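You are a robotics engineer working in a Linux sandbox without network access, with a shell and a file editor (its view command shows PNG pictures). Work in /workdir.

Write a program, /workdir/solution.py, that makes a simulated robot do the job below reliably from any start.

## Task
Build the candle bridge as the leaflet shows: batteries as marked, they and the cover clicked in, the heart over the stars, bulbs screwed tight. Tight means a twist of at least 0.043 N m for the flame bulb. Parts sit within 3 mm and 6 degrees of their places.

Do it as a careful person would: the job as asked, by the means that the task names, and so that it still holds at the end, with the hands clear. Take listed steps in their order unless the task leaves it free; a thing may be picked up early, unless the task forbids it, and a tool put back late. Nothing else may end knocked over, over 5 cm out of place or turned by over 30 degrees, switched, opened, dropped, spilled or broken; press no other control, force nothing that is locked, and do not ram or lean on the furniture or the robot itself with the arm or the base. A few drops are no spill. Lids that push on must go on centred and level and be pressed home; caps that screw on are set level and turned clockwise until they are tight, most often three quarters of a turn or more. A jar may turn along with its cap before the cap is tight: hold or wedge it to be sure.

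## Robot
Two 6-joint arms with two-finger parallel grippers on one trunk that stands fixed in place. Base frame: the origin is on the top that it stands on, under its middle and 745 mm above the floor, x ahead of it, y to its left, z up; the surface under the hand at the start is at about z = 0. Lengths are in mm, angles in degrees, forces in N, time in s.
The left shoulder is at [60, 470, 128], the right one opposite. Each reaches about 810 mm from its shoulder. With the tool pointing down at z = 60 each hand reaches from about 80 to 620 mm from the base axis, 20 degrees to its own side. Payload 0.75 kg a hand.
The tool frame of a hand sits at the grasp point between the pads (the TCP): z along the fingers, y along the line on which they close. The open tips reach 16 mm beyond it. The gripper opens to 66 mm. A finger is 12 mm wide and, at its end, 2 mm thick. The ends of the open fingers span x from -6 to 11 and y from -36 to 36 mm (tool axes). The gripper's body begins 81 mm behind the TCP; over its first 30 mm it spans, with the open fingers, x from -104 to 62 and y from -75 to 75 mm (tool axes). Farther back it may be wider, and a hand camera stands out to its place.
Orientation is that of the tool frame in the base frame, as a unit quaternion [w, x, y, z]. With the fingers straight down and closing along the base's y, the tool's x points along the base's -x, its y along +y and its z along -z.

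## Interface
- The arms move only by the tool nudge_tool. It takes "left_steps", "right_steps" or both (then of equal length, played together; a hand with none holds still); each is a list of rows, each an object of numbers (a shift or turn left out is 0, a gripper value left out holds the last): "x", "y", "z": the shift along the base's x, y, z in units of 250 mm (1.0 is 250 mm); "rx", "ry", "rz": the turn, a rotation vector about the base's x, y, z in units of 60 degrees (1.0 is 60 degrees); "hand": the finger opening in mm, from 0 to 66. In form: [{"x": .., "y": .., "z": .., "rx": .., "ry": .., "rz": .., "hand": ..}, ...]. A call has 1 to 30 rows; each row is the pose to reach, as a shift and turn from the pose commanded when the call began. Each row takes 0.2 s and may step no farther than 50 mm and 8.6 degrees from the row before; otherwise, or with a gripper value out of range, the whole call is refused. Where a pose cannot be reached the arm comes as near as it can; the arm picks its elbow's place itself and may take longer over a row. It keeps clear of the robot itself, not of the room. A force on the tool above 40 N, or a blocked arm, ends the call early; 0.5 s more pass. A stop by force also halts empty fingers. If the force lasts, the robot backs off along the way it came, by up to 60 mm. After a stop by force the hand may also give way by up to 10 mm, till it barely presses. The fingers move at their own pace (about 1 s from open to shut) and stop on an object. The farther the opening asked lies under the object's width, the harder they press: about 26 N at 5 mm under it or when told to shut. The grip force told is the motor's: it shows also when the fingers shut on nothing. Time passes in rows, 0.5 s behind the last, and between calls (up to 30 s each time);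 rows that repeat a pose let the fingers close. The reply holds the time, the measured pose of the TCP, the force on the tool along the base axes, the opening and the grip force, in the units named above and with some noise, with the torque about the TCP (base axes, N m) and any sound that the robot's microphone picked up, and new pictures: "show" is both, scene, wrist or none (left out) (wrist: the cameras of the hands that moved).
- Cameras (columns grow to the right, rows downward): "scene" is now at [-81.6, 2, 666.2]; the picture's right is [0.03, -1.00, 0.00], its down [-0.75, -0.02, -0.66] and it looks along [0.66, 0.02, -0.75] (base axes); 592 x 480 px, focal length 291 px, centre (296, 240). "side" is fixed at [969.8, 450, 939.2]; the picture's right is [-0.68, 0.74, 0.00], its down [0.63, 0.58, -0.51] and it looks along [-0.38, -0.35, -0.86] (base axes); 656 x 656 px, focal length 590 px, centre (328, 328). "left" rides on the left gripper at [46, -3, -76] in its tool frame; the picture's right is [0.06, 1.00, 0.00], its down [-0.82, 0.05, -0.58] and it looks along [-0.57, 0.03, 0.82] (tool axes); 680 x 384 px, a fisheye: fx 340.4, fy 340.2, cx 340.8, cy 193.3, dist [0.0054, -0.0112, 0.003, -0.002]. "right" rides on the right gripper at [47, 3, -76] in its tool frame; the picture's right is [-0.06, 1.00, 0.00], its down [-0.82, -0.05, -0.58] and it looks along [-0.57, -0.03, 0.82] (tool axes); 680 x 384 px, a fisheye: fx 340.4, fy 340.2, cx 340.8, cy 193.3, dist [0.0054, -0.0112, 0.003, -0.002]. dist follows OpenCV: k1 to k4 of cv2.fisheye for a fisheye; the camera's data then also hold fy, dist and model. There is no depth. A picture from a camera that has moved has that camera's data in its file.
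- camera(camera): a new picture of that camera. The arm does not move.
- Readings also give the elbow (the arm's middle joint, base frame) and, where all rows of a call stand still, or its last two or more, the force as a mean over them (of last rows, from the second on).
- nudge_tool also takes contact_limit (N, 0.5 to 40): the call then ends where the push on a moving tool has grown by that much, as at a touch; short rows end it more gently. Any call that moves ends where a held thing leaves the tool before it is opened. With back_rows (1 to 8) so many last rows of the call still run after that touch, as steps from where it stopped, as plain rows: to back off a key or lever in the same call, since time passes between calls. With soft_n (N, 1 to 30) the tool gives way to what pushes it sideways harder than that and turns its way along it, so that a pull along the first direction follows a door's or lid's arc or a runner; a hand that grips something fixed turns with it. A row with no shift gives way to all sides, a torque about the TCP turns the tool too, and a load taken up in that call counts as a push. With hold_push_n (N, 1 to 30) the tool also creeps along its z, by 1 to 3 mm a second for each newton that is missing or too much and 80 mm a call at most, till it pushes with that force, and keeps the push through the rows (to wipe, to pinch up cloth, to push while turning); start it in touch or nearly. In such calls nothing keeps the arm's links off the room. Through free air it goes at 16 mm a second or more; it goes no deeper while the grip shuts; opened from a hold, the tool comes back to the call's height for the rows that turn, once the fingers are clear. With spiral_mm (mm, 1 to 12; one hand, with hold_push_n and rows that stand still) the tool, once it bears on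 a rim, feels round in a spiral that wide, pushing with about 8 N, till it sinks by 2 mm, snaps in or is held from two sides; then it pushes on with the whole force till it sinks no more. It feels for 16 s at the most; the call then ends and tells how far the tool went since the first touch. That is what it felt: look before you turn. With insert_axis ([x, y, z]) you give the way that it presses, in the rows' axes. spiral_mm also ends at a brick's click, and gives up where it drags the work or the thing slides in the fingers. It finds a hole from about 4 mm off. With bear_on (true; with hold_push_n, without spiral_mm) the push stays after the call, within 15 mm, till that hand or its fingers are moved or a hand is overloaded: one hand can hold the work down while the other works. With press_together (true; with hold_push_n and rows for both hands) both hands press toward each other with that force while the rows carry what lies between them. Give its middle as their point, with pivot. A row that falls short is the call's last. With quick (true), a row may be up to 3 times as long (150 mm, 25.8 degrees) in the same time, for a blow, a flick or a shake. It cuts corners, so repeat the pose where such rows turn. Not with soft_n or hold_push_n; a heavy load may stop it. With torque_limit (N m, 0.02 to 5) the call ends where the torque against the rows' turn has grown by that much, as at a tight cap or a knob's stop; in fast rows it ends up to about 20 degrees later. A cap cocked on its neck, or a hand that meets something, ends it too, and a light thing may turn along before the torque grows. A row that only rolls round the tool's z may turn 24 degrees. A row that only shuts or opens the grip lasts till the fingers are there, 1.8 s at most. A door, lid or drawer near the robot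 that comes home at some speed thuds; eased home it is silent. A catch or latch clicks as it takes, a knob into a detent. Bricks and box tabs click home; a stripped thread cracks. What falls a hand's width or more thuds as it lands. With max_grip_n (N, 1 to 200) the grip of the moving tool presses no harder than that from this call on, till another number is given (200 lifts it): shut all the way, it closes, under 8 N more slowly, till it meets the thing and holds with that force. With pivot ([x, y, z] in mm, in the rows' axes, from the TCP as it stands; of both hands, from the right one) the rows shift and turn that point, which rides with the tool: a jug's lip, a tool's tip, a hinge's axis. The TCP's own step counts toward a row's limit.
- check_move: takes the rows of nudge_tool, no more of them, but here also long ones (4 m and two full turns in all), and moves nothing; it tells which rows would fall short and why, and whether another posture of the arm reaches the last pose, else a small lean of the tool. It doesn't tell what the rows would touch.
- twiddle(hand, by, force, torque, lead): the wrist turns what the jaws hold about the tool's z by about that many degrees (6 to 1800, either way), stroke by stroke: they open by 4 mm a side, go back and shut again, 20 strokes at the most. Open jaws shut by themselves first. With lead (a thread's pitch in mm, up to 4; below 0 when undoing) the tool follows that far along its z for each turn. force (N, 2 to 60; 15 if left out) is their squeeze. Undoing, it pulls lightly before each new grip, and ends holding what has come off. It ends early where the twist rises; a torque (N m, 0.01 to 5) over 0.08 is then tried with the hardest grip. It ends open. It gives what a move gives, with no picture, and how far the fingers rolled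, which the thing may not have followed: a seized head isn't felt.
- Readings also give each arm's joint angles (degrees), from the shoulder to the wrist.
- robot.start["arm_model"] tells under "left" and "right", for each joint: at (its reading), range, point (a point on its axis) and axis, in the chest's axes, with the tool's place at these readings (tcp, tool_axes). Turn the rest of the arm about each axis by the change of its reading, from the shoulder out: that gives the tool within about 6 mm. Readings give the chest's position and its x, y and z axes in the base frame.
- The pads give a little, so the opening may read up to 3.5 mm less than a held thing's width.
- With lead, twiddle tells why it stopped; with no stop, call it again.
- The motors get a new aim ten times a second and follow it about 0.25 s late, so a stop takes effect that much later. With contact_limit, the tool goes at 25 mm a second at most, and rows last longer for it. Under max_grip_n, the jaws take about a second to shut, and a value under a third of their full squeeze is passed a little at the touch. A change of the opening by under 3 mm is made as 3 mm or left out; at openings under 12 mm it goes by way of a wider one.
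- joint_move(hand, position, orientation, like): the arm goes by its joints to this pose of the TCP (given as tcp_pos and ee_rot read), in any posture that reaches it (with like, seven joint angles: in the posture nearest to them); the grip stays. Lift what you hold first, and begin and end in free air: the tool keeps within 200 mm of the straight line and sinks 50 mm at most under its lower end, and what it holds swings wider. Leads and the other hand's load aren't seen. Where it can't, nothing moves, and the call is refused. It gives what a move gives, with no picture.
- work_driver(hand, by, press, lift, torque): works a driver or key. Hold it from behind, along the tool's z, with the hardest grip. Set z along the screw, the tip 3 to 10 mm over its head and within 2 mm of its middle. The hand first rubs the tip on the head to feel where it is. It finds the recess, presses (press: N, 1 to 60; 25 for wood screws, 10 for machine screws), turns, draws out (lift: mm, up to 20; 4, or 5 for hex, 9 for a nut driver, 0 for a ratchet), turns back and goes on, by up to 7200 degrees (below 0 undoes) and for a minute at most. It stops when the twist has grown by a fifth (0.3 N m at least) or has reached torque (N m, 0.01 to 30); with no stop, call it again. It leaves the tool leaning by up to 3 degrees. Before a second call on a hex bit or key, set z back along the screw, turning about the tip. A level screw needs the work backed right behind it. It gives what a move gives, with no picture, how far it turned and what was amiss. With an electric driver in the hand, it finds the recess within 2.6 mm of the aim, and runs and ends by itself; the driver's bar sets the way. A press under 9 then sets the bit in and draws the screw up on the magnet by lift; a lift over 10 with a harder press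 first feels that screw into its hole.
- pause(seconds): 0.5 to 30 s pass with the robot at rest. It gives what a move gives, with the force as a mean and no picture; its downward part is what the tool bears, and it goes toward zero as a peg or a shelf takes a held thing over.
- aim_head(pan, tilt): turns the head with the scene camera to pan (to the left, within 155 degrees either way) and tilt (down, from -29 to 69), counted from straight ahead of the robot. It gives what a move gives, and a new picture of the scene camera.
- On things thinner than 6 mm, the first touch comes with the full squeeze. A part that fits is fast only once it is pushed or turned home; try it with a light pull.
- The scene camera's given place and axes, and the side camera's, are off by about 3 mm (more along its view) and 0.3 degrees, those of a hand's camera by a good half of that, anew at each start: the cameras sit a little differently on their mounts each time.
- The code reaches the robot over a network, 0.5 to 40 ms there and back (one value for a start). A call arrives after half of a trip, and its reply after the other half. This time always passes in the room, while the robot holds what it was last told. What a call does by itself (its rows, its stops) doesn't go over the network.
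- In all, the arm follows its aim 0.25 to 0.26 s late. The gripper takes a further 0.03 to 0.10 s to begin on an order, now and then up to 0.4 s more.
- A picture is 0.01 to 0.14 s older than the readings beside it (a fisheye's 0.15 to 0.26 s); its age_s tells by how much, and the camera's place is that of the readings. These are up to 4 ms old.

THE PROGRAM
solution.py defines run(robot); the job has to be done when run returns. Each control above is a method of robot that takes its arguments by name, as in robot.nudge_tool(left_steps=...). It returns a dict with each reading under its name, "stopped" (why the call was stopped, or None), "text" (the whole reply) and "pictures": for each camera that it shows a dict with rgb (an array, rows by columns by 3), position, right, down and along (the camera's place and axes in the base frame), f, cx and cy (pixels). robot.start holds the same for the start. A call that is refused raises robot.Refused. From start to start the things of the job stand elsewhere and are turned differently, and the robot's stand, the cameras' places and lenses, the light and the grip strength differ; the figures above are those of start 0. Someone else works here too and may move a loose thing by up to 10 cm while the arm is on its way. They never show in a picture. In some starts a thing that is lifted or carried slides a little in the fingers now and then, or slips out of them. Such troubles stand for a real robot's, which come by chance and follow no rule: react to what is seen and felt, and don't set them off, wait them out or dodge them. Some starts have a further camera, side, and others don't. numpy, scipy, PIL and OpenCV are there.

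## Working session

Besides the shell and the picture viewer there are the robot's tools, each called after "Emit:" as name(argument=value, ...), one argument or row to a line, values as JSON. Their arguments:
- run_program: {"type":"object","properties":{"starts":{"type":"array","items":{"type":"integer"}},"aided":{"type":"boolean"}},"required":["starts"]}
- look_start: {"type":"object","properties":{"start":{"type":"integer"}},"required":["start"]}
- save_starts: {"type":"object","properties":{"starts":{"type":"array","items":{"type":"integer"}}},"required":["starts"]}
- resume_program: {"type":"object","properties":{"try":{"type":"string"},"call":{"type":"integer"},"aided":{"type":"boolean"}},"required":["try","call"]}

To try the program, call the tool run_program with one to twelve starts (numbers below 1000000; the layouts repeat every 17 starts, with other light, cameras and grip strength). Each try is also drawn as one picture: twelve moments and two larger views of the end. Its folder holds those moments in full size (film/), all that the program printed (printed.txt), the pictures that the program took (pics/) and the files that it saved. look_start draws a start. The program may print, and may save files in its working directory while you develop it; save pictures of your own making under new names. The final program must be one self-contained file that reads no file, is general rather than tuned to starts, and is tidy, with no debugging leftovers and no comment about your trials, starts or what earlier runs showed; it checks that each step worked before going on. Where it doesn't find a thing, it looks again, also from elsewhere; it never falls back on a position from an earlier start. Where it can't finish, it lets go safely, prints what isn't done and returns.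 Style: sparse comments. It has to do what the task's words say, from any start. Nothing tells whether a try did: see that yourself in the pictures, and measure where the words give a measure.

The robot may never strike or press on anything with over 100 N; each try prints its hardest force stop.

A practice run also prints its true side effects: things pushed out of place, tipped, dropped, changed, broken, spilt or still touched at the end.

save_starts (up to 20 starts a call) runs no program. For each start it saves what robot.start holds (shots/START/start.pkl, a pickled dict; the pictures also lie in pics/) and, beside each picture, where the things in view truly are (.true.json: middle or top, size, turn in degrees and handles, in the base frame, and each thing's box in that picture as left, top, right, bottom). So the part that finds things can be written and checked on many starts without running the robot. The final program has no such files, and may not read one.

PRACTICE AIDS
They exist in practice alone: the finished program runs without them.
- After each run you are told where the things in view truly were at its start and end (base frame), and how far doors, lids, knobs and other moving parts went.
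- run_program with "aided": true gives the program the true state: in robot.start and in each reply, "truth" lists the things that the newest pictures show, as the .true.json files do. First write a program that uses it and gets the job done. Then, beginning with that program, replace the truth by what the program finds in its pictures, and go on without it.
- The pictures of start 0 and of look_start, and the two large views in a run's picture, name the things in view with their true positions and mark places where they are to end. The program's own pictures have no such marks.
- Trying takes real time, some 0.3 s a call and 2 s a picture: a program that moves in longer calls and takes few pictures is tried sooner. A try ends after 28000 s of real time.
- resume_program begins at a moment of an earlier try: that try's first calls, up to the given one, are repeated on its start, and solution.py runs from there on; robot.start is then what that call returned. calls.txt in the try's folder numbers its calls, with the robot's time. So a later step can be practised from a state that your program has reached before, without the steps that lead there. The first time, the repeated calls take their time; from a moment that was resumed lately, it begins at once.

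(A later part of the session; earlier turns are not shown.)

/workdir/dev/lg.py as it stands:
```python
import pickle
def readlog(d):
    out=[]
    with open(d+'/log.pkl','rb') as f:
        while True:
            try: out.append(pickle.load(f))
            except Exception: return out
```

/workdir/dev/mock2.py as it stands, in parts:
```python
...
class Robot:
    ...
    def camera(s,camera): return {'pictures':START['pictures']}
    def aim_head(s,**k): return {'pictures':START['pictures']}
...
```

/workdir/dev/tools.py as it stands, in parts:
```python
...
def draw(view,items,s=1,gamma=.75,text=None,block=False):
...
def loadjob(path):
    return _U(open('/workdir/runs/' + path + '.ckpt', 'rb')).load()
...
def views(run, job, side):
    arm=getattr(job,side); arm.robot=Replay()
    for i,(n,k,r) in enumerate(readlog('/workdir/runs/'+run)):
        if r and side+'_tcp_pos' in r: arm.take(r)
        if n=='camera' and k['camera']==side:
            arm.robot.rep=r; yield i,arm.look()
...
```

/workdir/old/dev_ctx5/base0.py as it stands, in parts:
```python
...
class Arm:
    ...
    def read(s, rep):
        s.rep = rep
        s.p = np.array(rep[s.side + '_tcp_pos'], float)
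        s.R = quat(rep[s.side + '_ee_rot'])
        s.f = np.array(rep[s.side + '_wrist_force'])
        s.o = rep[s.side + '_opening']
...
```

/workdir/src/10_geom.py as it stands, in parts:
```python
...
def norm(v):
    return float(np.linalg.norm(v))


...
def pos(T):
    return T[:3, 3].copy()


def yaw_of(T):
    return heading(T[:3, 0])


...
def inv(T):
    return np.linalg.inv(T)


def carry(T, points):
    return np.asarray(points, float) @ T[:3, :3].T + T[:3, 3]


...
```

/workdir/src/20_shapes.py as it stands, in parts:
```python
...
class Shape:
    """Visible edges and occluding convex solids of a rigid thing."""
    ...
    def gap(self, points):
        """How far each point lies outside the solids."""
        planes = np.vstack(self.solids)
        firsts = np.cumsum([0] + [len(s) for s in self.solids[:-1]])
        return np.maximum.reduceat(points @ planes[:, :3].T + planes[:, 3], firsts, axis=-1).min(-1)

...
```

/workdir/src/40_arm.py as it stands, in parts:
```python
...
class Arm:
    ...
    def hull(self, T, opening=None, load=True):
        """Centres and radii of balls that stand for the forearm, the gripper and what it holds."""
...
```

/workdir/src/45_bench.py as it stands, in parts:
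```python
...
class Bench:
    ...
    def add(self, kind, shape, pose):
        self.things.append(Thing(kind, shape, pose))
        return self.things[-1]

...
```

```bash
cd /workdir; cat src/20_shapes.py
```

```text
# ---------------------------------------------------------------- part models

# An edge is sought as a rise, from outside to inside, of one of these mixes of log R, G, B, or as any change.
MIXES = np.array([[1, -1, 0], [.33, .33, .33], [-.33, -.33, -.33], [-.6, 0, .6], [.6, 0, -.6], [-1.2, 1.2, 0],
                  [1, -2, 1], [0, 0, .8], [0, 0, 0]], np.float32)
RED, LIGHT, DARK, BLUE, GOLD, GREEN, GREY, PALE, ANY = range(len(MIXES))


def spokes(axis, n):
    u = unit(np.cross(axis, X if abs(axis[0]) < .9 else Y))
    t = np.arange(n)[:, None] * 2 * np.pi / n
    return np.cos(t) * u + np.sin(t) * np.cross(axis, u)


class Shape:
    """Visible edges and occluding convex solids of a rigid thing."""

    def __init__(self):
        self.sharp, self.round, self.solids, self.corners = [], [], [], []

    def solid(self, points):
        self.solids.append(np.unique(ConvexHull(points).equations.round(5), axis=0))
        self.corners.append(np.array(points, float))
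        return self

    def box(self, low, high):
        return self.solid([(x, y, z) for x in (low[0], high[0]) for y in (low[1], high[1]) for z in (low[2], high[2])])

    def edge(self, a, b, face, side, kind, crease=None, gap=4.):
        """An edge of the face with normal `face`; `side` is the normal of the face beyond it."""
        a, b = np.array(a, float), np.array(b, float)
        n = max(2, int(norm(b - a) / gap))
        points = a + (np.arange(n)[:, None] + .7) / (n + .4) * (b - a)
        self._add(points, unit(b - a), face, side, kind, crease)
        return self

    def _add(self, points, along, face, side, kind, crease):
        columns = [np.broadcast_to(v, points.shape) for v in (points, along, face, side)]
        kinds = np.tile([-1 if k is None else k for k in (kind, crease)], (len(points), 1))
        self.sharp.append(np.hstack(columns + [kinds]))

    def outline(self, corners, face, kind, crease=None, gap=4., hole=False, skip=()):
        corners = np.array(corners, float)
        area = np.cross(corners, np.roll(corners, -1, 0)).sum(0) @ face
        for i, (a, b) in enumerate(zip(corners, np.roll(corners, -1, 0))):
            if i not in skip:
                side = unit(np.cross(b - a, face)) * np.sign(area) * (-1 if hole else 1)
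                self.edge(a, b, face, side, kind, crease, gap)
        return self

    def circle(self, centre, radius, face, kind, crease=None, hole=False, n=28):
        out = spokes(face, n)
        self._add(np.array(centre) + radius * out, np.cross(face, out), face, -out if hole else out, kind, crease)
        return self

    def foot(self, centre, radius, axis, kind, n=28):
        """The far rim of a cylinder, seen past its wall."""
        out = spokes(axis, n)
        self._add(np.array(centre) + radius * out, np.cross(axis, out), out, -axis, kind, None)
        return self

    def bulges(self, profile, kind, n=40):
        """The rims at which an upright body of revolution bends."""
        out = spokes(Z, n)
        for (a, ra), (b, rb), (c, rc) in zip(profile, profile[1:], profile[2:]):
            below, above = unit(out * (b - a) + Z * (ra - rb)), unit(out * (c - b) + Z * (rb - rc))
            self._add(Z * b + rb * out, np.cross(Z, out), above, below, kind, None)
        return self

    def turned(self, origin, axis, profile, kind, gap=3., solid=True):
        """The silhouette of a body of revolution; profile lists (height, radius)."""
        h, r = np.array(profile, float).T
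        if kind is not None:
            n = max(2, int((h[-1] - h[0]) / gap))
            s = h[0] + (np.arange(n) + .6) / (n + .2) * (h[-1] - h[0])
            slope = (np.interp(s + .5, h, r) - np.interp(s - .5, h, r))
            self.round.append(np.c_[np.array(origin) + s[:, None] * axis, np.tile(axis, (n, 1)),
                                    np.interp(s, h, r), slope, np.full(n, kind)])
        if solid:
            out, few = spokes(axis, 12), slice(None, None, max(1, len(h) // 4))
            self.solid(np.vstack([np.array(origin) + a * axis + b * out for a, b in zip(h[few], r[few])]))
        return self

    def block(self, low, high, kind, crease=None, gap=4., solid=True):
        (a, b, c), (d, e, f) = low, high
        top = np.array([(a, b, f), (d, b, f), (d, e, f), (a, e, f)], float)
        self.outline(top, Z, kind, crease, gap)
        for i, normal in enumerate((-Y, X, Y, -X)):
            p, q, down = top[i], top[(i + 1) % 4], Z * (c - f)
            self.outline([p, q, q + down, p + down], normal, kind, gap=gap, skip=(0,))
        return self.box(low, high) if solid else self

    def add(self, other, T=np.eye(4), edges=True):
        R = T[:3, :3]
        for s in other.sharp if edges else ():
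            self.sharp.append(np.c_[carry(T, s[:, :3]), (s[:, 3:12].reshape(-1, 3) @ R.T).reshape(-1, 9), s[:, 12:]])
        for s in other.round if edges else ():
            self.round.append(np.c_[carry(T, s[:, :3]), s[:, 3:6] @ R.T, s[:, 6:]])
        self.solids += [s @ inv(T) for s in other.solids]
        self.corners += [carry(T, c) for c in other.corners]
        return self

    def gap(self, points):
        """How far each point lies outside the solids."""
        planes = np.vstack(self.solids)
        firsts = np.cumsum([0] + [len(s) for s in self.solids[:-1]])
        return np.maximum.reduceat(points @ planes[:, :3].T + planes[:, 3], firsts, axis=-1).min(-1)

    def hides(self, eye, points, spare=1.5, grow=0.):
        ray = points - eye
        end = 1 - spare / np.linalg.norm(ray, axis=1)
        hidden = np.zeros(len(points), bool)
        for planes in self.solids:
            rate = ray @ planes[:, :3].T
            t = -(planes[:, :3] @ eye + planes[:, 3] - grow) / np.where(abs(rate) < 1e-9, 1e-9, rate)
            enter = np.where(rate < 0, t, 0).max(1)
            hidden |= enter < np.minimum(np.where(rate >= 0, t, np.inf).min(1), end)
        return hidden

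    def edges(self, eye):
        """Points on visible edges, the outward normals of their planes of sight, and their kinds."""
        found = []
        if self.sharp:
            s = np.vstack(self.sharp)
            p, along, face, side = s[:, 0:3], s[:, 3:6], s[:, 6:9], s[:, 9:12]
            sight = unit(eye - p)
            facing = (side * sight).sum(1)
            kind = np.where(facing > 0, s[:, 13], s[:, 12])
            kind = np.where((facing > 0) & (facing < .04) & (s[:, 12] != s[:, 13]), -1, kind)
            out = unit(np.cross(sight, along))
            across = np.cross(along, face)
            out *= np.sign((out * across).sum(1) * (across * side).sum(1))[:, None]
            found.append(np.c_[p, out, kind][((face * sight).sum(1) > .08) & (kind >= 0)])
        if self.round:
            s = np.vstack(self.round)
            centre, axis, r, slope = s[:, 0:3], s[:, 3:6], s[:, 6], s[:, 7]
            height = ((eye - centre) * axis).sum(1)
            radial = eye - centre - height[:, None] * axis
            c = (r + slope * height) / (np.linalg.norm(radial, axis=1) + 1e-9)
            for sign in (1, -1):
                out = (c[:, None] * unit(radial)
                       + sign * np.sqrt(np.clip(1 - c * c, 0, 1))[:, None] * np.cross(axis, unit(radial)))
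                found.append(np.c_[centre + r[:, None] * out, unit(out - slope[:, None] * axis), s[:, 8]][abs(c) < .97])
        e = np.vstack(found)
        e = e[~self.hides(eye, e[:, :3], grow=-.4)]
        return e[:, :3], e[:, 3:6], e[:, 6].astype(int)


def rectangle(x, length, width, z):
    return [(x + a * length / 2, b * width / 2, z) for a, b in ((-1, -1), (1, -1), (1, 1), (-1, 1))]


PLINTH_TOP, CLIPS_Z, SEAT_Z, SEATS = 42., 16., 21., (-61., 0., 61.)
POSTS, STEPS, POST_TALL, TENON = (-120., -60., 0., 60., 120.), (34., 69., 104., 69., 34.), 70.3, 17.6
ARCH_Z, RING_FLOOR, BELLY, LOOSE_DEPTH, TIGHT_DEPTH = 42.5, 3.1, 22., 6., 9.6
TRAY_Z, TRAY_LONG, TRAY_WIDE, TRAY_RIM = 4., 340., 250., 14.
SHEET = np.array([(0., -210, 0), (0, 210, 0), (-148, 210, 257), (-148, -210, 257)])
FLAME = [(10, 6), (13, 7.6), (17, 9.5), (22, 9.7), (27, 9.4), (33, 7.65), (39, 5.8), (45, 3.25), (50, .95)]


def plinth_shape(marks=(0, 0, 0)):
    """Origin under its middle; the stars face -y. Each seat's mark has its plus end toward the given heading."""
    s = Shape().block((-168, -38, 0), (168, 38, PLINTH_TOP), RED, LIGHT, 6, solid=False)
    for low, high in (((-168, -38), (168, -28.2)), ((-168, 28.2), (168, 38)),
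                      ((-168, -38), (-92.2, 38)), ((92.2, -38), (168, 38))):
        s.box((*low, 0), (*high, PLINTH_TOP))
    for x in (-135, 135):
        s.outline(rectangle(x, 31, 19, PLINTH_TOP), Z, LIGHT, LIGHT, 3, hole=True)
    s.outline(rectangle(0, 184.4, 56.4, PLINTH_TOP), Z, RED, LIGHT, 4, hole=True)
    mark = Shape().outline(rectangle(-6.2, 32.6, 20.4, 0), Z, BLUE, BLUE, 4, skip=(1, 3))
    mark.edge((10.1, -9, 0), (10.1, 9, 0), Z, X, BLUE, BLUE, 3)
    for x, way in zip(SEATS, marks):
        s.add(mark, flat(x, 0, 8.2, way))
    for x in (-91.5, -30.5, 30.5, 91.5):
        s.box((x - 5.5, -9, 8), (x + 5.5, 9, 27))
    return s


def ring_shape():
    s = Shape().turned((0, 0, 0), Z, [(0, 18), (12, 18)], GOLD, solid=False).foot((0, 0, 0), 18, Z, GOLD)
    s.circle((0, 0, 12), 18.05, Z, GOLD, LIGHT, n=36).circle((0, 0, 12), 15.75, Z, ANY, ANY, hole=True, n=32)
    s.circle((0, 0, RING_FLOOR), 7.3, Z, ANY, ANY, hole=True, n=20)
    for k in range(12):
        s.solid(carry(turn(Z * 30 * k), [(r, g * r * .27, z) for r in (15.5, 17.4) for g in (-1, 1) for z in (0, 12)]))
    return s


def sleeve_shape(kind=PALE, crease=LIGHT):
    s = Shape().turned((0, 0, 0), Z, [(0, 10.9), (65, 10.9)], kind).foot((0, 0, 0), 10.9, Z, PALE, 24)
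    return s.circle((0, 0, 65), 10.9, Z, kind, crease).circle((0, 0, 65), 7.3, Z, crease, crease, hole=True)


def bulb_shape():
    """Origin under its screw base."""
    return Shape().turned((0, 0, 0), Z, FLAME, GOLD, gap=1.2).bulges(FLAME, GOLD)


def cell_shape():
    """Origin in its middle, x toward the white plus end."""
    s = Shape().turned((0, 0, 0), X, [(-23.5, 13), (10, 13)], BLUE, gap=2., solid=False)
    s.turned((0, 0, 0), X, [(12, 13), (22, 13)], LIGHT, gap=2., solid=False)
    s.foot((-24.5, 0, 0), 12.5, X, BLUE).foot((11, 0, 0), 13, -X, BLUE).foot((22.8, 0, 0), 12.5, -X, LIGHT)
    return s.turned((0, 0, 0), X, [(-24.5, 13), (22.8, 13)], None)


def cover_shape(kind=GREY):
    """Origin under the middle of its plate."""
    s = Shape().outline(rectangle(0, 190, 60, 2.8), Z, kind, kind, gap=3).box((-95, -30, -4), (95, 30, 3))
    return s.block((-17.5, -5.4, 3), (17.5, 5.4, 16.5), ANY, gap=3)


def post_shape():
    s = Shape().turned((0, 0, 0), Z, [(0, 6.5), (POST_TALL, 6.5)], None)
    s.turned((0, 0, 0), Z, [(1, 6.5), (58, 6.5)], ANY, solid=False).foot((0, 0, 0), 6.5, Z, DARK, 12)
    s.turned((0, 0, 0), Z, [(60, 6.5), (69.5, 6.5)], ANY, solid=False).foot((0, 0, 58.9), 6.5, Z, GOLD, 14)
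    return s.circle((0, 0, POST_TALL), 4.65, Z, LIGHT, LIGHT, hole=True, n=24)


def arch_shape():
    """Origin between the shoulders of its tenons; the heart faces -y."""
    s = Shape()
    half = [(0, 67.3), (113.3, 0), (154.8, 0), (154.8, 34), (90, 34), (90, 69), (30, 69), (30, 104)]
    profile = half + [(-x, z) for x, z in half[:0:-1]]
    for y in (-11.85, 11.85):
        s.outline([(x, y, z) for x, z in profile], Y * np.sign(y), ANY, ANY, gap=5)
    for (x, long), z in zip(((-122.4, 64.8), (-60, 60), (0, 60), (60, 60), (122.4, 64.8)), STEPS):
        s.outline(rectangle(x, long, 23.7, z), Z, ANY, gap=5, skip=(3,) if x > 0 else (1,) if x < 0 else ())
    for sign in (-1, 1):
        for piece in ([(0, 67.3), (30, 49.5), (30, 104), (0, 104)], [(30, 49.5), (90, 13.8), (90, 69), (30, 69)],
                      [(90, 13.8), (113.3, 0), (154.8, 0), (154.8, 34), (90, 34)]):
            s.solid([(sign * x, y, z) for x, z in piece for y in (-11.85, 11.85)])
        s.block((sign * 135 - 15.1, -9, -TENON), (sign * 135 + 15.1, 9, 0), ANY, gap=2)
    for x, z in zip(POSTS, STEPS):
        s.add(post_shape(), at(x, 0, z))
    return s


def tray_shape():
    s = Shape()
    for axis, along, a, b in ((X, Y, TRAY_LONG / 2, TRAY_WIDE / 2), (Y, X, TRAY_WIDE / 2, TRAY_LONG / 2)):
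        for out in (axis, -axis):
            ends = [out * a + along * (b - 20) * k for k in (-1, 1)]
            wall = unit(out - .35 * Z)
            s.edge(ends[0] + Z * TRAY_RIM, ends[1] + Z * TRAY_RIM, Z, wall, GREEN, gap=6)
            s.edge(ends[0] - 5 * out, ends[1] - 5 * out, wall, -Z, GREEN, gap=6)
            s.solid([end - out * k + Z * z for end in ends for k, z in ((6, 0), (9, 0), (1, TRAY_RIM), (5, TRAY_RIM))])
    return s


def leaflet_shape():
    """Origin in the middle of the sheet's foot, which faces x."""
    normal = unit(np.array([257., 0, 148]))
    s = Shape().outline(SHEET, normal, PALE, gap=10).outline(SHEET, -normal, PALE, gap=10)
    s.outline(rectangle(-95, 188, 420, 1), Z, BLUE, BLUE, gap=8, skip=(1,))
    return s.solid(np.vstack([SHEET, SHEET - 2 * normal]))


def upper_arm_shape():
    """Origin at the shoulder, z along the link."""
    return Shape().solid([(x, sign * y, z) for sign in (-1, 1) for x, y, z in (
        (-22, 20, -15), (22, 20, -15), (-22, 47, 262), (-22, 47, 325), (82, 47, 272), (82, 47, 325))])


def finger_shape(opening):
    """The fingers in the tool frame."""
    s = Shape()
    rows = [(17.5, -3, 8, -.1, 3.3), (-20, -18, 14, 3.5, 25.8), (-38, -29, 20, 3.6, 27), (-50, -34, 30, 4.5, 28),
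            (-70, -37, 30, 6, 28)]
    for sign in (-1, 1):
        for pair in zip(rows, rows[1:]):
            s.solid([(x, sign * (opening / 2 + y), z) for z, *xy in pair for x in xy[:2] for y in xy[2:]])
    return s


def fingertip_shape(opening):
    s = Shape()
    for sign in (-1, 1):
        a, b, c, d, e = (np.array([(-2.37, .43, 17.12), (7.51, .43, 17.12), (-15.54, 4.05, -20), (7.51, 3.18, 17.12),
                                   (13.41, 25.31, -20)]) + Y * opening / 2) * (1, sign, 1)
        s.edge(a, b, -sign * Y, Z, DARK, gap=1.).edge(a, c, -sign * Y, -X, DARK, gap=2.)
        s.edge(d, e, X, sign * Y, DARK, gap=2.)
    return s
```

```bash
cd /workdir; awk '/STEP cover/{f=1} f' runs/039_start82/notes.txt | head -70 | cut -c1-220; grep -n "STEP\|DEVDROP" runs/039_start82/notes.txt; cat runs/039_start82/printed.txt | tail -30 | cut -c1-300
```

```text
STEP cover
243 choose overlook<locate [176.9  16.    0. ]
245 travel<overlook<locate miss [ 0.9 -1.2 -4.2] r [ 518.8 -275.4  104.6] F [6.8 2.7 3.4] tq -0.02 open 28.5   
246 fingers 66.0 r [ 518.3 -275.8  102.3] F [8.3 3.3 3.1] tq -0.04 open 65.7   
247    fit 199 fit<sight<locate 120/147 wk 0.61 moved [ 2.5  1.3 -0.  -0.  -0.  -1. ] cam [ 0.  -0.1  0.9  0.   0.2  0. ]
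247 choose posture<take_cover {'spin': 0, 'tilt': 12}
247 choose take_cover<fit_cover -12
248 travel<grasp<take_cover miss [ 3.5  4.4 18.1] r [ 498.1 -258.5   77.2] F [14.1  8.2 13.1] tq 0.04 open 65.7   
249    fit 200 fit<sight<need 84/143 wk 0.08 moved [ 0.8 -4.3  0.  -0.  -0.  -0.7] cam [-0.2  0.9 -0.3  0.1  0.   0.1]
249 TROUBLE need<grasp<take_cover<fit_cover the cover is not where it was
cover: the cover is not where it was
251 choose overlook<locate [175.9  12.    0. ]
252 travel<overlook<locate miss [ 0.9 -0.5 -0.8] r [ 515.4 -273.5  109.3] F [ 2.8  1.5 -5.8] tq 0.02 open 65.7   
253    fit 201 fit<sight<locate 132/161 wk 0.79 moved [-19.5  -3.8   0.    0.   -0.   -0.8] cam [ 0.8  0.1 -0.2  0.   0.2  0. ]
253 choose posture<take_cover {'spin': 0, 'tilt': 12}
253 choose take_cover<fit_cover -15
254 travel<grasp<take_cover miss [-0.7  0.7  0.6] r [ 474.6 -263.9   59.1] F [1.7 0.7 3.5] tq 0.02 open 65.7   
255    fit 202 fit<sight<need 17/142 wk 0.12 moved [ 1.1  0.7 -0.  -0.  -0.  -0.3] cam [-0.3 -0.1  0.1 -0.   0.   0.1]
255 TROUBLE need<grasp<take_cover<fit_cover the cover is not where it was
cover: the cover is not where it was
257 choose overlook<locate [175.1   0.   40. ]
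258 travel<overlook<locate miss [-0.5 -0.8 -0.9] r [ 476.4 -276.4  150.5] F [13.2  6.8  1.4] tq 0.01 open 65.7   
259    fit 203 fit<sight<locate 141/165 wk 0.82 moved [-28.7 -21.7  -0.   -0.   -0.   -3. ] cam [ 1.2  0.8  0.9  0.1 -0.1  0.1]
259 choose posture<take_cover {'spin': 0, 'tilt': 12}
259 TROUBLE choose<take_cover<fit_cover<drops the right arm finds no posture for it
259 choose posture<take_cover {'spin': 0, 'tilt': 24}
259 choose relay<take_cover {'spin': 180, 'tilt': 24, 'lean': 20, 'shift': 0}
259 choose overlook<locate [24.6 24.  40. ]
262 travel<overlook<locate miss [-1.  -2.7  1. ] r [ 381.8 -324.8  142.4] F [0.4 0.4 4.9] tq -0.01 open 65.7   
263    fit 204 fit<sight<locate 41/103 wk 0.39 moved [ 1.4  0.3  0.   0.  -0.   0.3] cam [-0.6 -0.2 -0.4 -0.   0.1 -0. ]
263 choose overlook<recognise [24.6  0.   0. ]
264 travel<overlook<recognise miss [-1.4  0.5  0.2] r [ 388.  -318.6  197.2] F [2.8 1.  3.5] tq -0.01 open 65.7   
265    fit 205 recognise<search<searching 97/165 wk 0.57 moved [ -2.8 -18.    2.   -0.3   3.3  -8.8]
265    fit 206 recognise<search<searching 82/161 wk 0.49 moved [ -3.1 -19.1   7.8  -0.8   5.8  -8.5]
265    fit 207 recognise<search<searching 64/149 wk 0.30 moved [  8.1 -19.2  -2.1   2.7   3.5  -9.2]
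265    fit 208 recognise<search<searching 61/202 wk 0.24 moved [12.7  4.9  2.8  0.4  0.  -8.9]
265    fit 209 recognise<search<searching 60/136 wk 0.17 moved [16.3 -5.4  4.   1.4 -1.9  0.2]
265    fit 210 recognise<search<searching 41/117 wk 0.32 moved [12.1 -3.8  3.5  4.9 -2.6 -1.6]
265    fit 211 recognise<search<searching 39/132 wk 0.13 moved [ -4.3  19.8  -1.2   6.1  -2.6 -12.4]
265    fit 212 recognise<search<searching 44/134 wk 0.21 moved [ -3.5  19.3  -1.4   4.5  -1.7 -11.9]
265    fit 213 recognise<search<searching 67/202 wk 0.09 moved [ 2.  -0.4 -0.9 -5.7  7.3 -7.1]
265    fit 214 recognise<search<searching 86/185 wk 0.32 moved [ 17.8 -30.4   2.3  -3.9   9.8 -15.2]
265 choose overlook<recognise [49.3 36.   0. ]
266 travel<overlook<recognise miss [2.1 2.9 7.3] r [ 381.8 -348.3   97.3] F [ 0.2  1.1 12.4] tq -0.18 open 66.0   
267 choose overlook<recognise [20.9  0.   0. ]
268 travel<overlook<recognise miss [-0.2 -0.3  1.3] r [ 389.1 -344.6  198.3] F [0.7 0.3 4.4] tq 0.01 open 65.7   
269    fit 215 recognise<search<searching 73/108 wk 0.52 moved [17.8 -3.  -5.  10.2 12.2  4.5]
269    fit 216 recognise<search<searching 51/121 wk 0.41 moved [  5.5 -13.7   0.5   2.8   0.4 -13.6]
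269    fit 217 recognise<search<searching 49/97 wk 0.31 moved [29.3 -9.3  6.9  6.1 -2.3  0.5]
269    fit 218 recognise<search<searching 44/115 wk 0.28 moved [ 2.4  2.1 -6.2 -7.9 12.3  5.6]
269    fit 219 recognise<search<searching 60/112 wk 0.19 moved [-28.2 -13.5  -9.5   9.    7.9  -6.6]
269    fit 220 recognise<search<searching 45/127 wk 0.29 moved [ -5.9 -16.3  -0.7   1.2  -9.3  -8. ]
269    fit 221 recognise<search<searching 10/104 wk 0.10 moved [-10.5  -4.9  -2.1  -1.7   0.4   4.2]
269    fit 222 recognise<search<searching 20/127 wk 0.11 moved [  4.1  -0.9  -0.5 -10.6  -1.2   0.2]
269    fit 223 recognise<search<searching 30/123 wk 0.19 moved [-16.  -11.9  -6.6 -13.6  -5.5  11.7]
269    fit 224 recognise<search<searching 28/98 wk 0.19 moved [19.1 -3.3  0.4 -1.8  3.6  3.1]
269 choose overlook<recognise [22.1 12.  40. ]
270 travel<overlook<recognise miss [-0.3 -0.2  1. ] r [ 422.7 -322.6  145.6] F [0.7 0.1 4.4] tq -0.00 open 65.7   
271    fit 225 recognise<search<searching 51/98 wk 0.30 moved [ 4.3 -1.2  1.3 -0.2  2.8 -7.7]
271    fit 226 recognise<search<searching 36/81 wk 0.33 moved [ -4.  -17.2  -6.1  -4.5  12.   -6.2]
271    fit 227 recognise<search<searching 59/119 wk 0.24 moved [-2.5 -9.  -7.1  4.8 14.2 -4. ]
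271    fit 228 recognise<search<searching 50/111 wk 0.30 moved [ -4.8 -10.3  -2.5   3.3 -11.6 -13.2]
271 choose overlook<recognise [27.5 28.   0. ]
272 travel<overlook<recognise miss [-0.5 -0.   1.8] r [ 326.8 -330.7   98.7] F [ 0.5 -0.8  4.9] tq -0.06 open 65.7   
273    fit 229 recognise<search<searching 31/104 wk 0.21 moved [ 7.3 -7.   6.8 11.6  2.9 -6.7]
273    fit 230 recognise<search<searching 52/145 wk 0.25 moved [  6.8   8.8   4.9 -20.3  -0.3  -9.2]
273    fit 231 recognise<search<searching 66/122 wk 0.33 moved [ 24.3 -14.8   9.1  -7.8  -0.   -9.4]
273    fit 232 recognise<search<searching 42/122 wk 0.24 moved [ 17.3 -14.9   0.9   0.4   7.   -6.8]
273 choose overlook<recognise [35.9  0.   0. ]
274 travel<overlook<recognise miss [-1.  -0.2  1.2] r [ 395.1 -226.9  198.2] F [0.8 0.2 4.3] tq -0.01 open 65.7   
1:STEP survey
13:STEP making room
15:STEP plinth
39:STEP markings
48:STEP battery 1
62:53 DEVDROP battery 1 (2, 0.8) [332.7 -11.3  80. ]
222:STEP battery 2
326:STEP battery 3
341:200 DEVDROP battery 3 (2, 0.55) [408.   55.3  73.8]
433:STEP cover
2 ok; ['cover(3, 0.3) LOST']
```

```bash
cd /workdir; cat > tmp/c82.py <<'E'
import sys; sys.path.insert(0,'dev')
exec(open('dev/tools.py').read())
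job=loadjob('039_start82/battery_3')
print('tray',pos(job.trays[1].pose),yaw_of(job.trays[1].pose),'arch',pos(job.arch.pose),yaw_of(job.arch.pose),'cover',pos(job.cover.pose),yaw_of(job.cover.pose))
arm=job.right
for i,v in views('039_start82',job,'right'):
    if i in (247,249,253,255,259):
        T=arm.pose
        pts,r=arm.hull(T,66)
        room=Shape().add(job.arch.shape,job.arch.pose)
        g=room.gap(pts)-r
        k=g.argmin()
        print(i,pos(T),'gap',g.min(),'tool pt',carry(inv(T),pts[k]),'arch pt',carry(inv(job.arch.pose),pts[k]))
        if i in (247,249): cv2.imwrite('tmp/v%d.png'%i,draw(v,[(job.arch.shape,job.arch.pose)],s=2))
E
python3 tmp/c82.py; ls runs/039_start82/film; ls runs/039_start82 | grep -v fit | head -30
```

```text
tray [ 484.88 -262.4     0.  ] -3.108757904454406 arch [ 480.19 -348.77   22.5 ] 176.89124209554558 cover [ 484.34 -272.39    8.  ] 176.89124209554558
247 [ 518.27 -275.76  102.21] gap 4.394393226297382 tool pt [-18.   58.8 -20. ] arch pt [-22.36 -16.24 104.12]
249 [ 498.23 -258.4    76.07] gap 25.412289996971708 tool pt [-18.   58.8 -20. ] arch pt [ -0.36 -37.26  86.86]
253 [ 515.48 -273.4   108.3 ] gap 6.466625384384827 tool pt [ -2.   58.8 -20. ] arch pt [-32.16 -18.32 105.69]
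255 [ 474.13 -263.97   58.32] gap 20.14491584745457 tool pt [ 14.   58.8 -20. ] arch pt [ -8.26 -31.99  66.73]
259 [ 475.92 -276.5   149.86] gap 6.988922149093355 tool pt [ 14.   58.8 -20. ] arch pt [ -3.97 -12.67 147.19]
00_0s.png
01_20s.png
02_58s.png
03_85s.png
04_126s.png
05_198s.png
06_251s.png
07_358s.png
08_468s.png
09_587s.png
10_778s.png
11_822s.png
battery_1.ckpt
battery_2.ckpt
battery_3.ckpt
calls.txt
cover.ckpt
film
film.png
log.pkl
making_room.ckpt
markings.ckpt
notes.txt
pics
plinth.ckpt
printed.txt
solution.py
survey.ckpt
```

```bash
cd /workdir; python3 - <<'E'
import cv2,numpy as np
a=cv2.imread('tmp/v247.png');b=cv2.imread('tmp/v249.png')
cv2.imwrite('tmp/a.png',np.vstack([a,b]))
E
python3 - <<'E'
import sys; sys.path.insert(0,'/workdir/dev')
from lg import readlog
for i,(n,k,r) in enumerate(readlog('/workdir/runs/039_start82')):
    if 240<=i<=256 and r: print(i,n,len(k.get('right_steps',[])),r.get('right_tcp_pos'),r.get('right_wrist_force'),r.get('right_joint angles'),r.get('right_elbow'),r.get('heard'))
E
```

```text
240 joint_move 0 [329.6, 114.6, 34.1] [-1.4, -0.9, -2.8] [62.4, 50.6, 0.0, 50.4, 11.1, 56.0, -28.7] [185.1, -230.9, 272.0] None
241 nudge_tool 3 [330.0, 114.6, 34.5] [8.4, 14.4, 3.8] [62.4, 50.5, 0.0, 50.6, 11.1, 55.7, -28.7] [185.0, -231.0, 272.9] None
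242 nudge_tool 9 [329.6, 94.3, 71.8] [8.3, 18.9, -2.6] [61.4, 43.9, 0.0, 55.7, 11.2, 57.5, -29.5] [179.9, -250.0, 303.0] None
243 camera 0 None None None None None
244 nudge_tool 20 [478.5, -100.0, 121.4] [-15.8, -12.8, -4.3] [39.0, 43.1, 0.0, 44.3, 6.8, 89.7, -95.5] [253.1, -313.1, 305.9] None
245 nudge_tool 19 [521.9, -279.9, 103.3] [6.8, 2.7, 3.8] [20.7, 43.1, 0.0, 48.8, 4.1, 102.3, -153.1] [292.2, -381.8, 306.0] None
246 nudge_tool 3 [521.3, -280.3, 101.0] [0.2, -0.2, 0.1] [20.7, 43.1, 0.0, 49.2, 4.1, 102.0, -153.2] [292.2, -381.8, 306.0] None
247 camera 0 None None None None None
248 nudge_tool 5 [502.2, -262.7, 76.4] [14.0, 9.2, 13.9] [28.0, 39.5, 0.0, 60.4, -7.0, 93.0, -147.2] [269.0, -358.8, 322.0] None
249 camera 0 None None None None None
250 joint_move 0 [502.1, -262.8, 76.4] [14.1, 9.0, 12.8] [28.0, 39.5, 0.0, 60.4, -7.0, 93.0, -147.2] [269.0, -358.8, 322.0] None
251 joint_move 0 [502.2, -262.6, 76.5] [8.2, 4.5, 2.1] [28.0, 39.5, 0.0, 60.4, -7.1, 92.9, -147.2] [269.0, -358.8, 322.0] None
252 nudge_tool 5 [518.7, -278.1, 107.4] [2.8, 1.1, -5.7] [21.6, 38.3, 0.0, 56.1, 2.8, 95.6, -151.8] [276.0, -383.9, 327.1] None
253 camera 0 None None None None None
254 nudge_tool 5 [478.3, -268.2, 58.7] [2.2, 0.8, 4.5] [29.3, 38.3, 0.0, 67.0, -8.3, 91.9, -144.2] [262.9, -356.0, 326.9] None
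255 camera 0 None None None None None
256 joint_move 0 [478.2, -268.3, 58.4] [1.4, 0.2, 3.2] [29.3, 38.3, 0.0, 67.0, -8.3, 91.9, -144.2] [263.0, -355.9, 325.9] None
```

View /workdir/tmp/a.png

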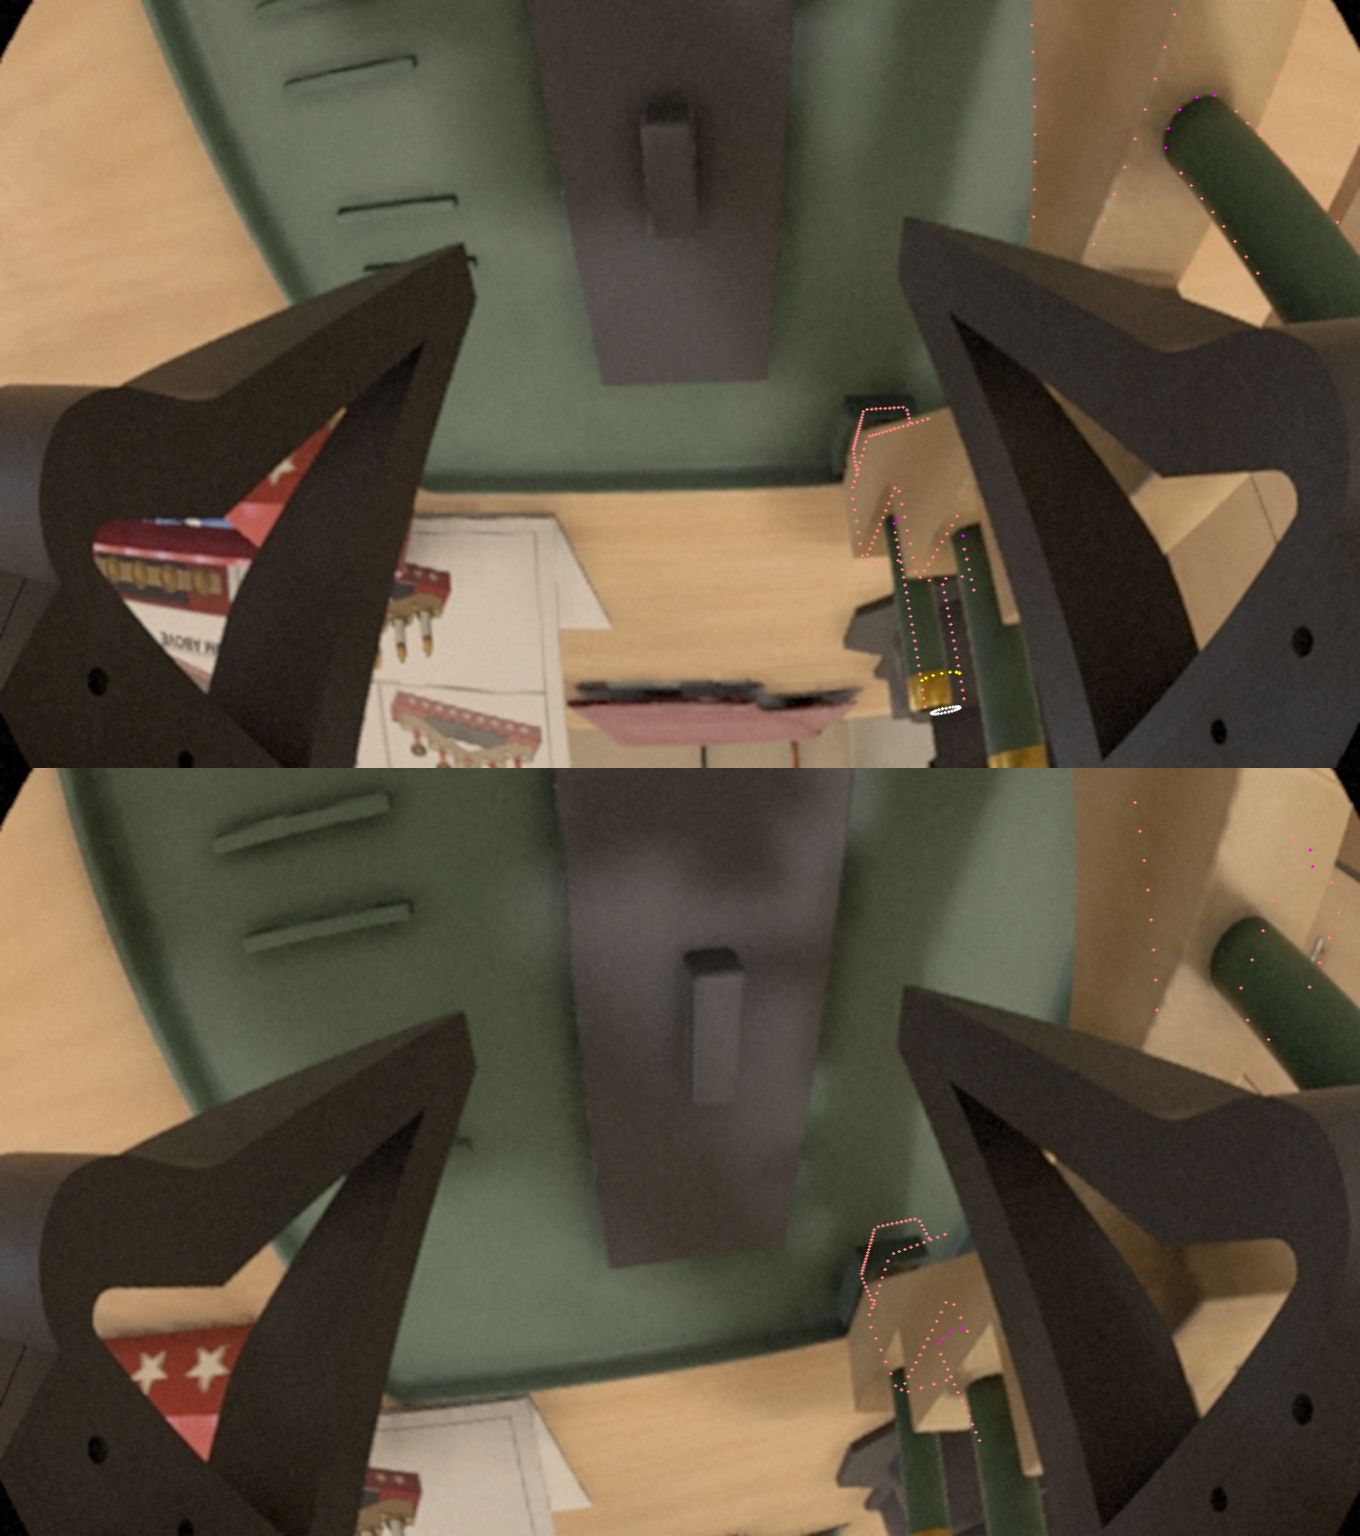

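```bash
cd /workdir; grep -n "^24[5-9]\|^25[0-5]" runs/039_start82/calls.txt | cut -c1-150; cat > solution.py <<'E'
import numpy as np, cv2
def run(robot):
    def save(n,p): cv2.imwrite(n+'.png',p['rgb'][:,:,::-1]); print(n,p['position'])
    print(robot.start['right_tcp_pos'], robot.start['right_wrist_force'], robot.start['left_tcp_pos'])
    r=robot.aim_head(pan=-28,tilt=42); save('scene',r['pictures']['scene'])
    for t in r.get('truth',[]): print(t['name'],t['centre'],t['yaw'],t['tilt'])
    try: save('side',robot.camera(camera='side')['pictures']['side'])
    except Exception as e: print(e)
    from scipy.spatial.transform import Rotation as R
    def look(eye,target,name):
        d=np.array(target,float)-eye; h=np.degrees(np.arctan2(d[1],d[0])); t=np.degrees(np.arccos(-d[2]/np.linalg.norm(d)))-35
        M=R.from_euler('z',h,degrees=True)*R.from_euler('y',-t,degrees=True)*R.from_quat([0,1,0,0])
        p=np.array(eye)-M.apply([46.6,-2.65,-76.1]); x,y,z,w=M.as_quat()
        try:
            robot.joint_move(hand='left',position=p.tolist(),orientation=[w,x,y,z])
            robot.pause(seconds=.5)
            save(name,robot.camera(camera='left')['pictures']['left'])
        except robot.Refused as e: print(e)
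    look(np.array([420,20,330.]),(480,-330,170),'l1')
    look(np.array([330,-30,260.]),(480,-330,170),'l2')
E
```

```text
245:245 488.6 s nudge_tool
246:246 490.4 s nudge_tool
247:247 490.5 s camera
248:248 492.6 s nudge_tool
249:249 492.6 s camera
250:250 493.8 s joint_move
251:251 494.6 s joint_move
252:252 496.2 s nudge_tool
253:253 496.2 s camera
254:254 498.4 s nudge_tool
255:255 498.4 s camera
```

Emit:
resume_program(
  try="039_start82",
  call=248,
  aided=true,
)

```text
start 82: the program ran to its end; ended at 497 s after 6 calls; force stops 0; side effects: bridge arch is still touched; picture: runs/040_start82/film.png
truly, at the start (base frame, mm): candle plinth middle [436.0, 61.0, 21.0], turned 106.0 degrees; stepped arch middle [482.0, -353.0, 101.0], turned 177.0 degrees; drip ring middle [593.0, 313.0, 10.0], turned 88.0 degrees; candle sleeve middle [595.0, 388.0, 37.0], turned 88.0 degrees; drip ring middle [529.0, 316.0, 10.0], turned 88.0 degrees; candle sleeve middle [531.0, 391.0, 37.0], turned 88.0 degrees; drip ring middle [465.0, 318.0, 10.0], turned 88.0 degrees; candle sleeve middle [467.0, 393.0, 37.0], turned 88.0 degrees; drip ring middle [401.0, 320.0, 10.0], turned 88.0 degrees; candle sleeve middle [403.0, 395.0, 37.0], turned 88.0 degrees; drip ring middle [337.0, 322.0, 10.0], turned 88.0 degrees; candle sleeve middle [339.0, 397.0, 37.0], turned 88.0 degrees; blue battery middle [607.0, -200.0, 17.0], turned 87.0 degrees; blue battery middle [537.0, -196.0, 17.0], turned 87.0 degrees; blue battery middle [468.0, -192.0, 17.0], turned 87.0 degrees; battery cover middle [487.0, -276.0, 15.0], turned 177.0 degrees
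truly, at the end (base frame, mm): candle plinth middle [332.0, 51.0, 21.0], turned 89.0 degrees; stepped arch middle [463.0, -336.0, 100.0], turned 176.0 degrees; drip ring middle [593.0, 313.0, 10.0], turned 88.0 degrees; candle sleeve middle [595.0, 388.0, 37.0], turned 88.0 degrees; drip ring middle [529.0, 316.0, 10.0], turned 88.0 degrees; candle sleeve middle [531.0, 391.0, 37.0], turned 88.0 degrees; drip ring middle [465.0, 318.0, 10.0], turned 88.0 degrees; candle sleeve middle [467.0, 393.0, 37.0], turned 88.0 degrees; drip ring middle [401.0, 320.0, 10.0], turned 88.0 degrees; candle sleeve middle [403.0, 395.0, 37.0], turned 88.0 degrees; drip ring middle [337.0, 322.0, 10.0], turned 88.0 degrees; candle sleeve middle [339.0, 397.0, 37.0], turned 88.0 degrees; blue battery middle [333.0, 112.0, 21.0], turned 89.0 degrees; blue battery middle [332.0, 51.0, 21.0], turned 89.0 degrees; blue battery middle [331.0, -10.0, 21.0], turned 88.0 degrees; battery cover middle [469.0, -280.0, 15.0], turned 176.0 degrees
[502.1, -262.4, 76.5] [15.3, 8.5, 12.7] [304.4, 517.4, 301.7]
scene [-86.3 -39.2 675.3]
candle plinth [332.0, 51.0, 21.0] 89.0 0
stepped arch [463.0, -336.0, 100.0] 176.0 13
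drip ring [593.0, 313.0, 10.0] 88.0 0
candle sleeve [595.0, 388.0, 37.0] 88.0 0
drip ring [529.0, 316.0, 10.0] 88.0 0
candle sleeve [531.0, 391.0, 37.0] 88.0 0
drip ring [465.0, 318.0, 10.0] 88.0 0
candle sleeve [467.0, 393.0, 37.0] 88.0 0
drip ring [401.0, 320.0, 10.0] 88.0 0
candle sleeve [403.0, 395.0, 37.0] 88.0 0
drip ring [337.0, 322.0, 10.0] 88.0 0
candle sleeve [339.0, 397.0, 37.0] 88.0 0
blue battery [333.0, 112.0, 21.0] 89.0 142
blue battery [332.0, 51.0, 21.0] 89.0 11
blue battery [331.0, -10.0, 21.0] 88.0 144
battery cover [469.0, -280.0, 15.0] 176.0 0
side [ 983.5 1017.6  950.6]
it found no way there; nothing moved
l2 [328.1 -30.2 249.5]
```

```bash
cd /workdir; ls runs/040_start82; python3 - <<'E'
import cv2,numpy as np
d='runs/040_start82/'
a=cv2.imread(d+'scene.png');b=cv2.imread(d+'l2.png');c=cv2.imread(d+'side.png')
a=cv2.resize(a[120:360,180:420],None,fx=3,fy=3,interpolation=cv2.INTER_CUBIC)
b=cv2.resize(b[40:280,220:460],None,fx=3,fy=3,interpolation=cv2.INTER_CUBIC)
cv2.imwrite('tmp/a.png',np.hstack([a,b]))
E
```

```text
calls.txt
film
film.png
l2.png
pics
printed.txt
scene.png
side.png
solution.py
```

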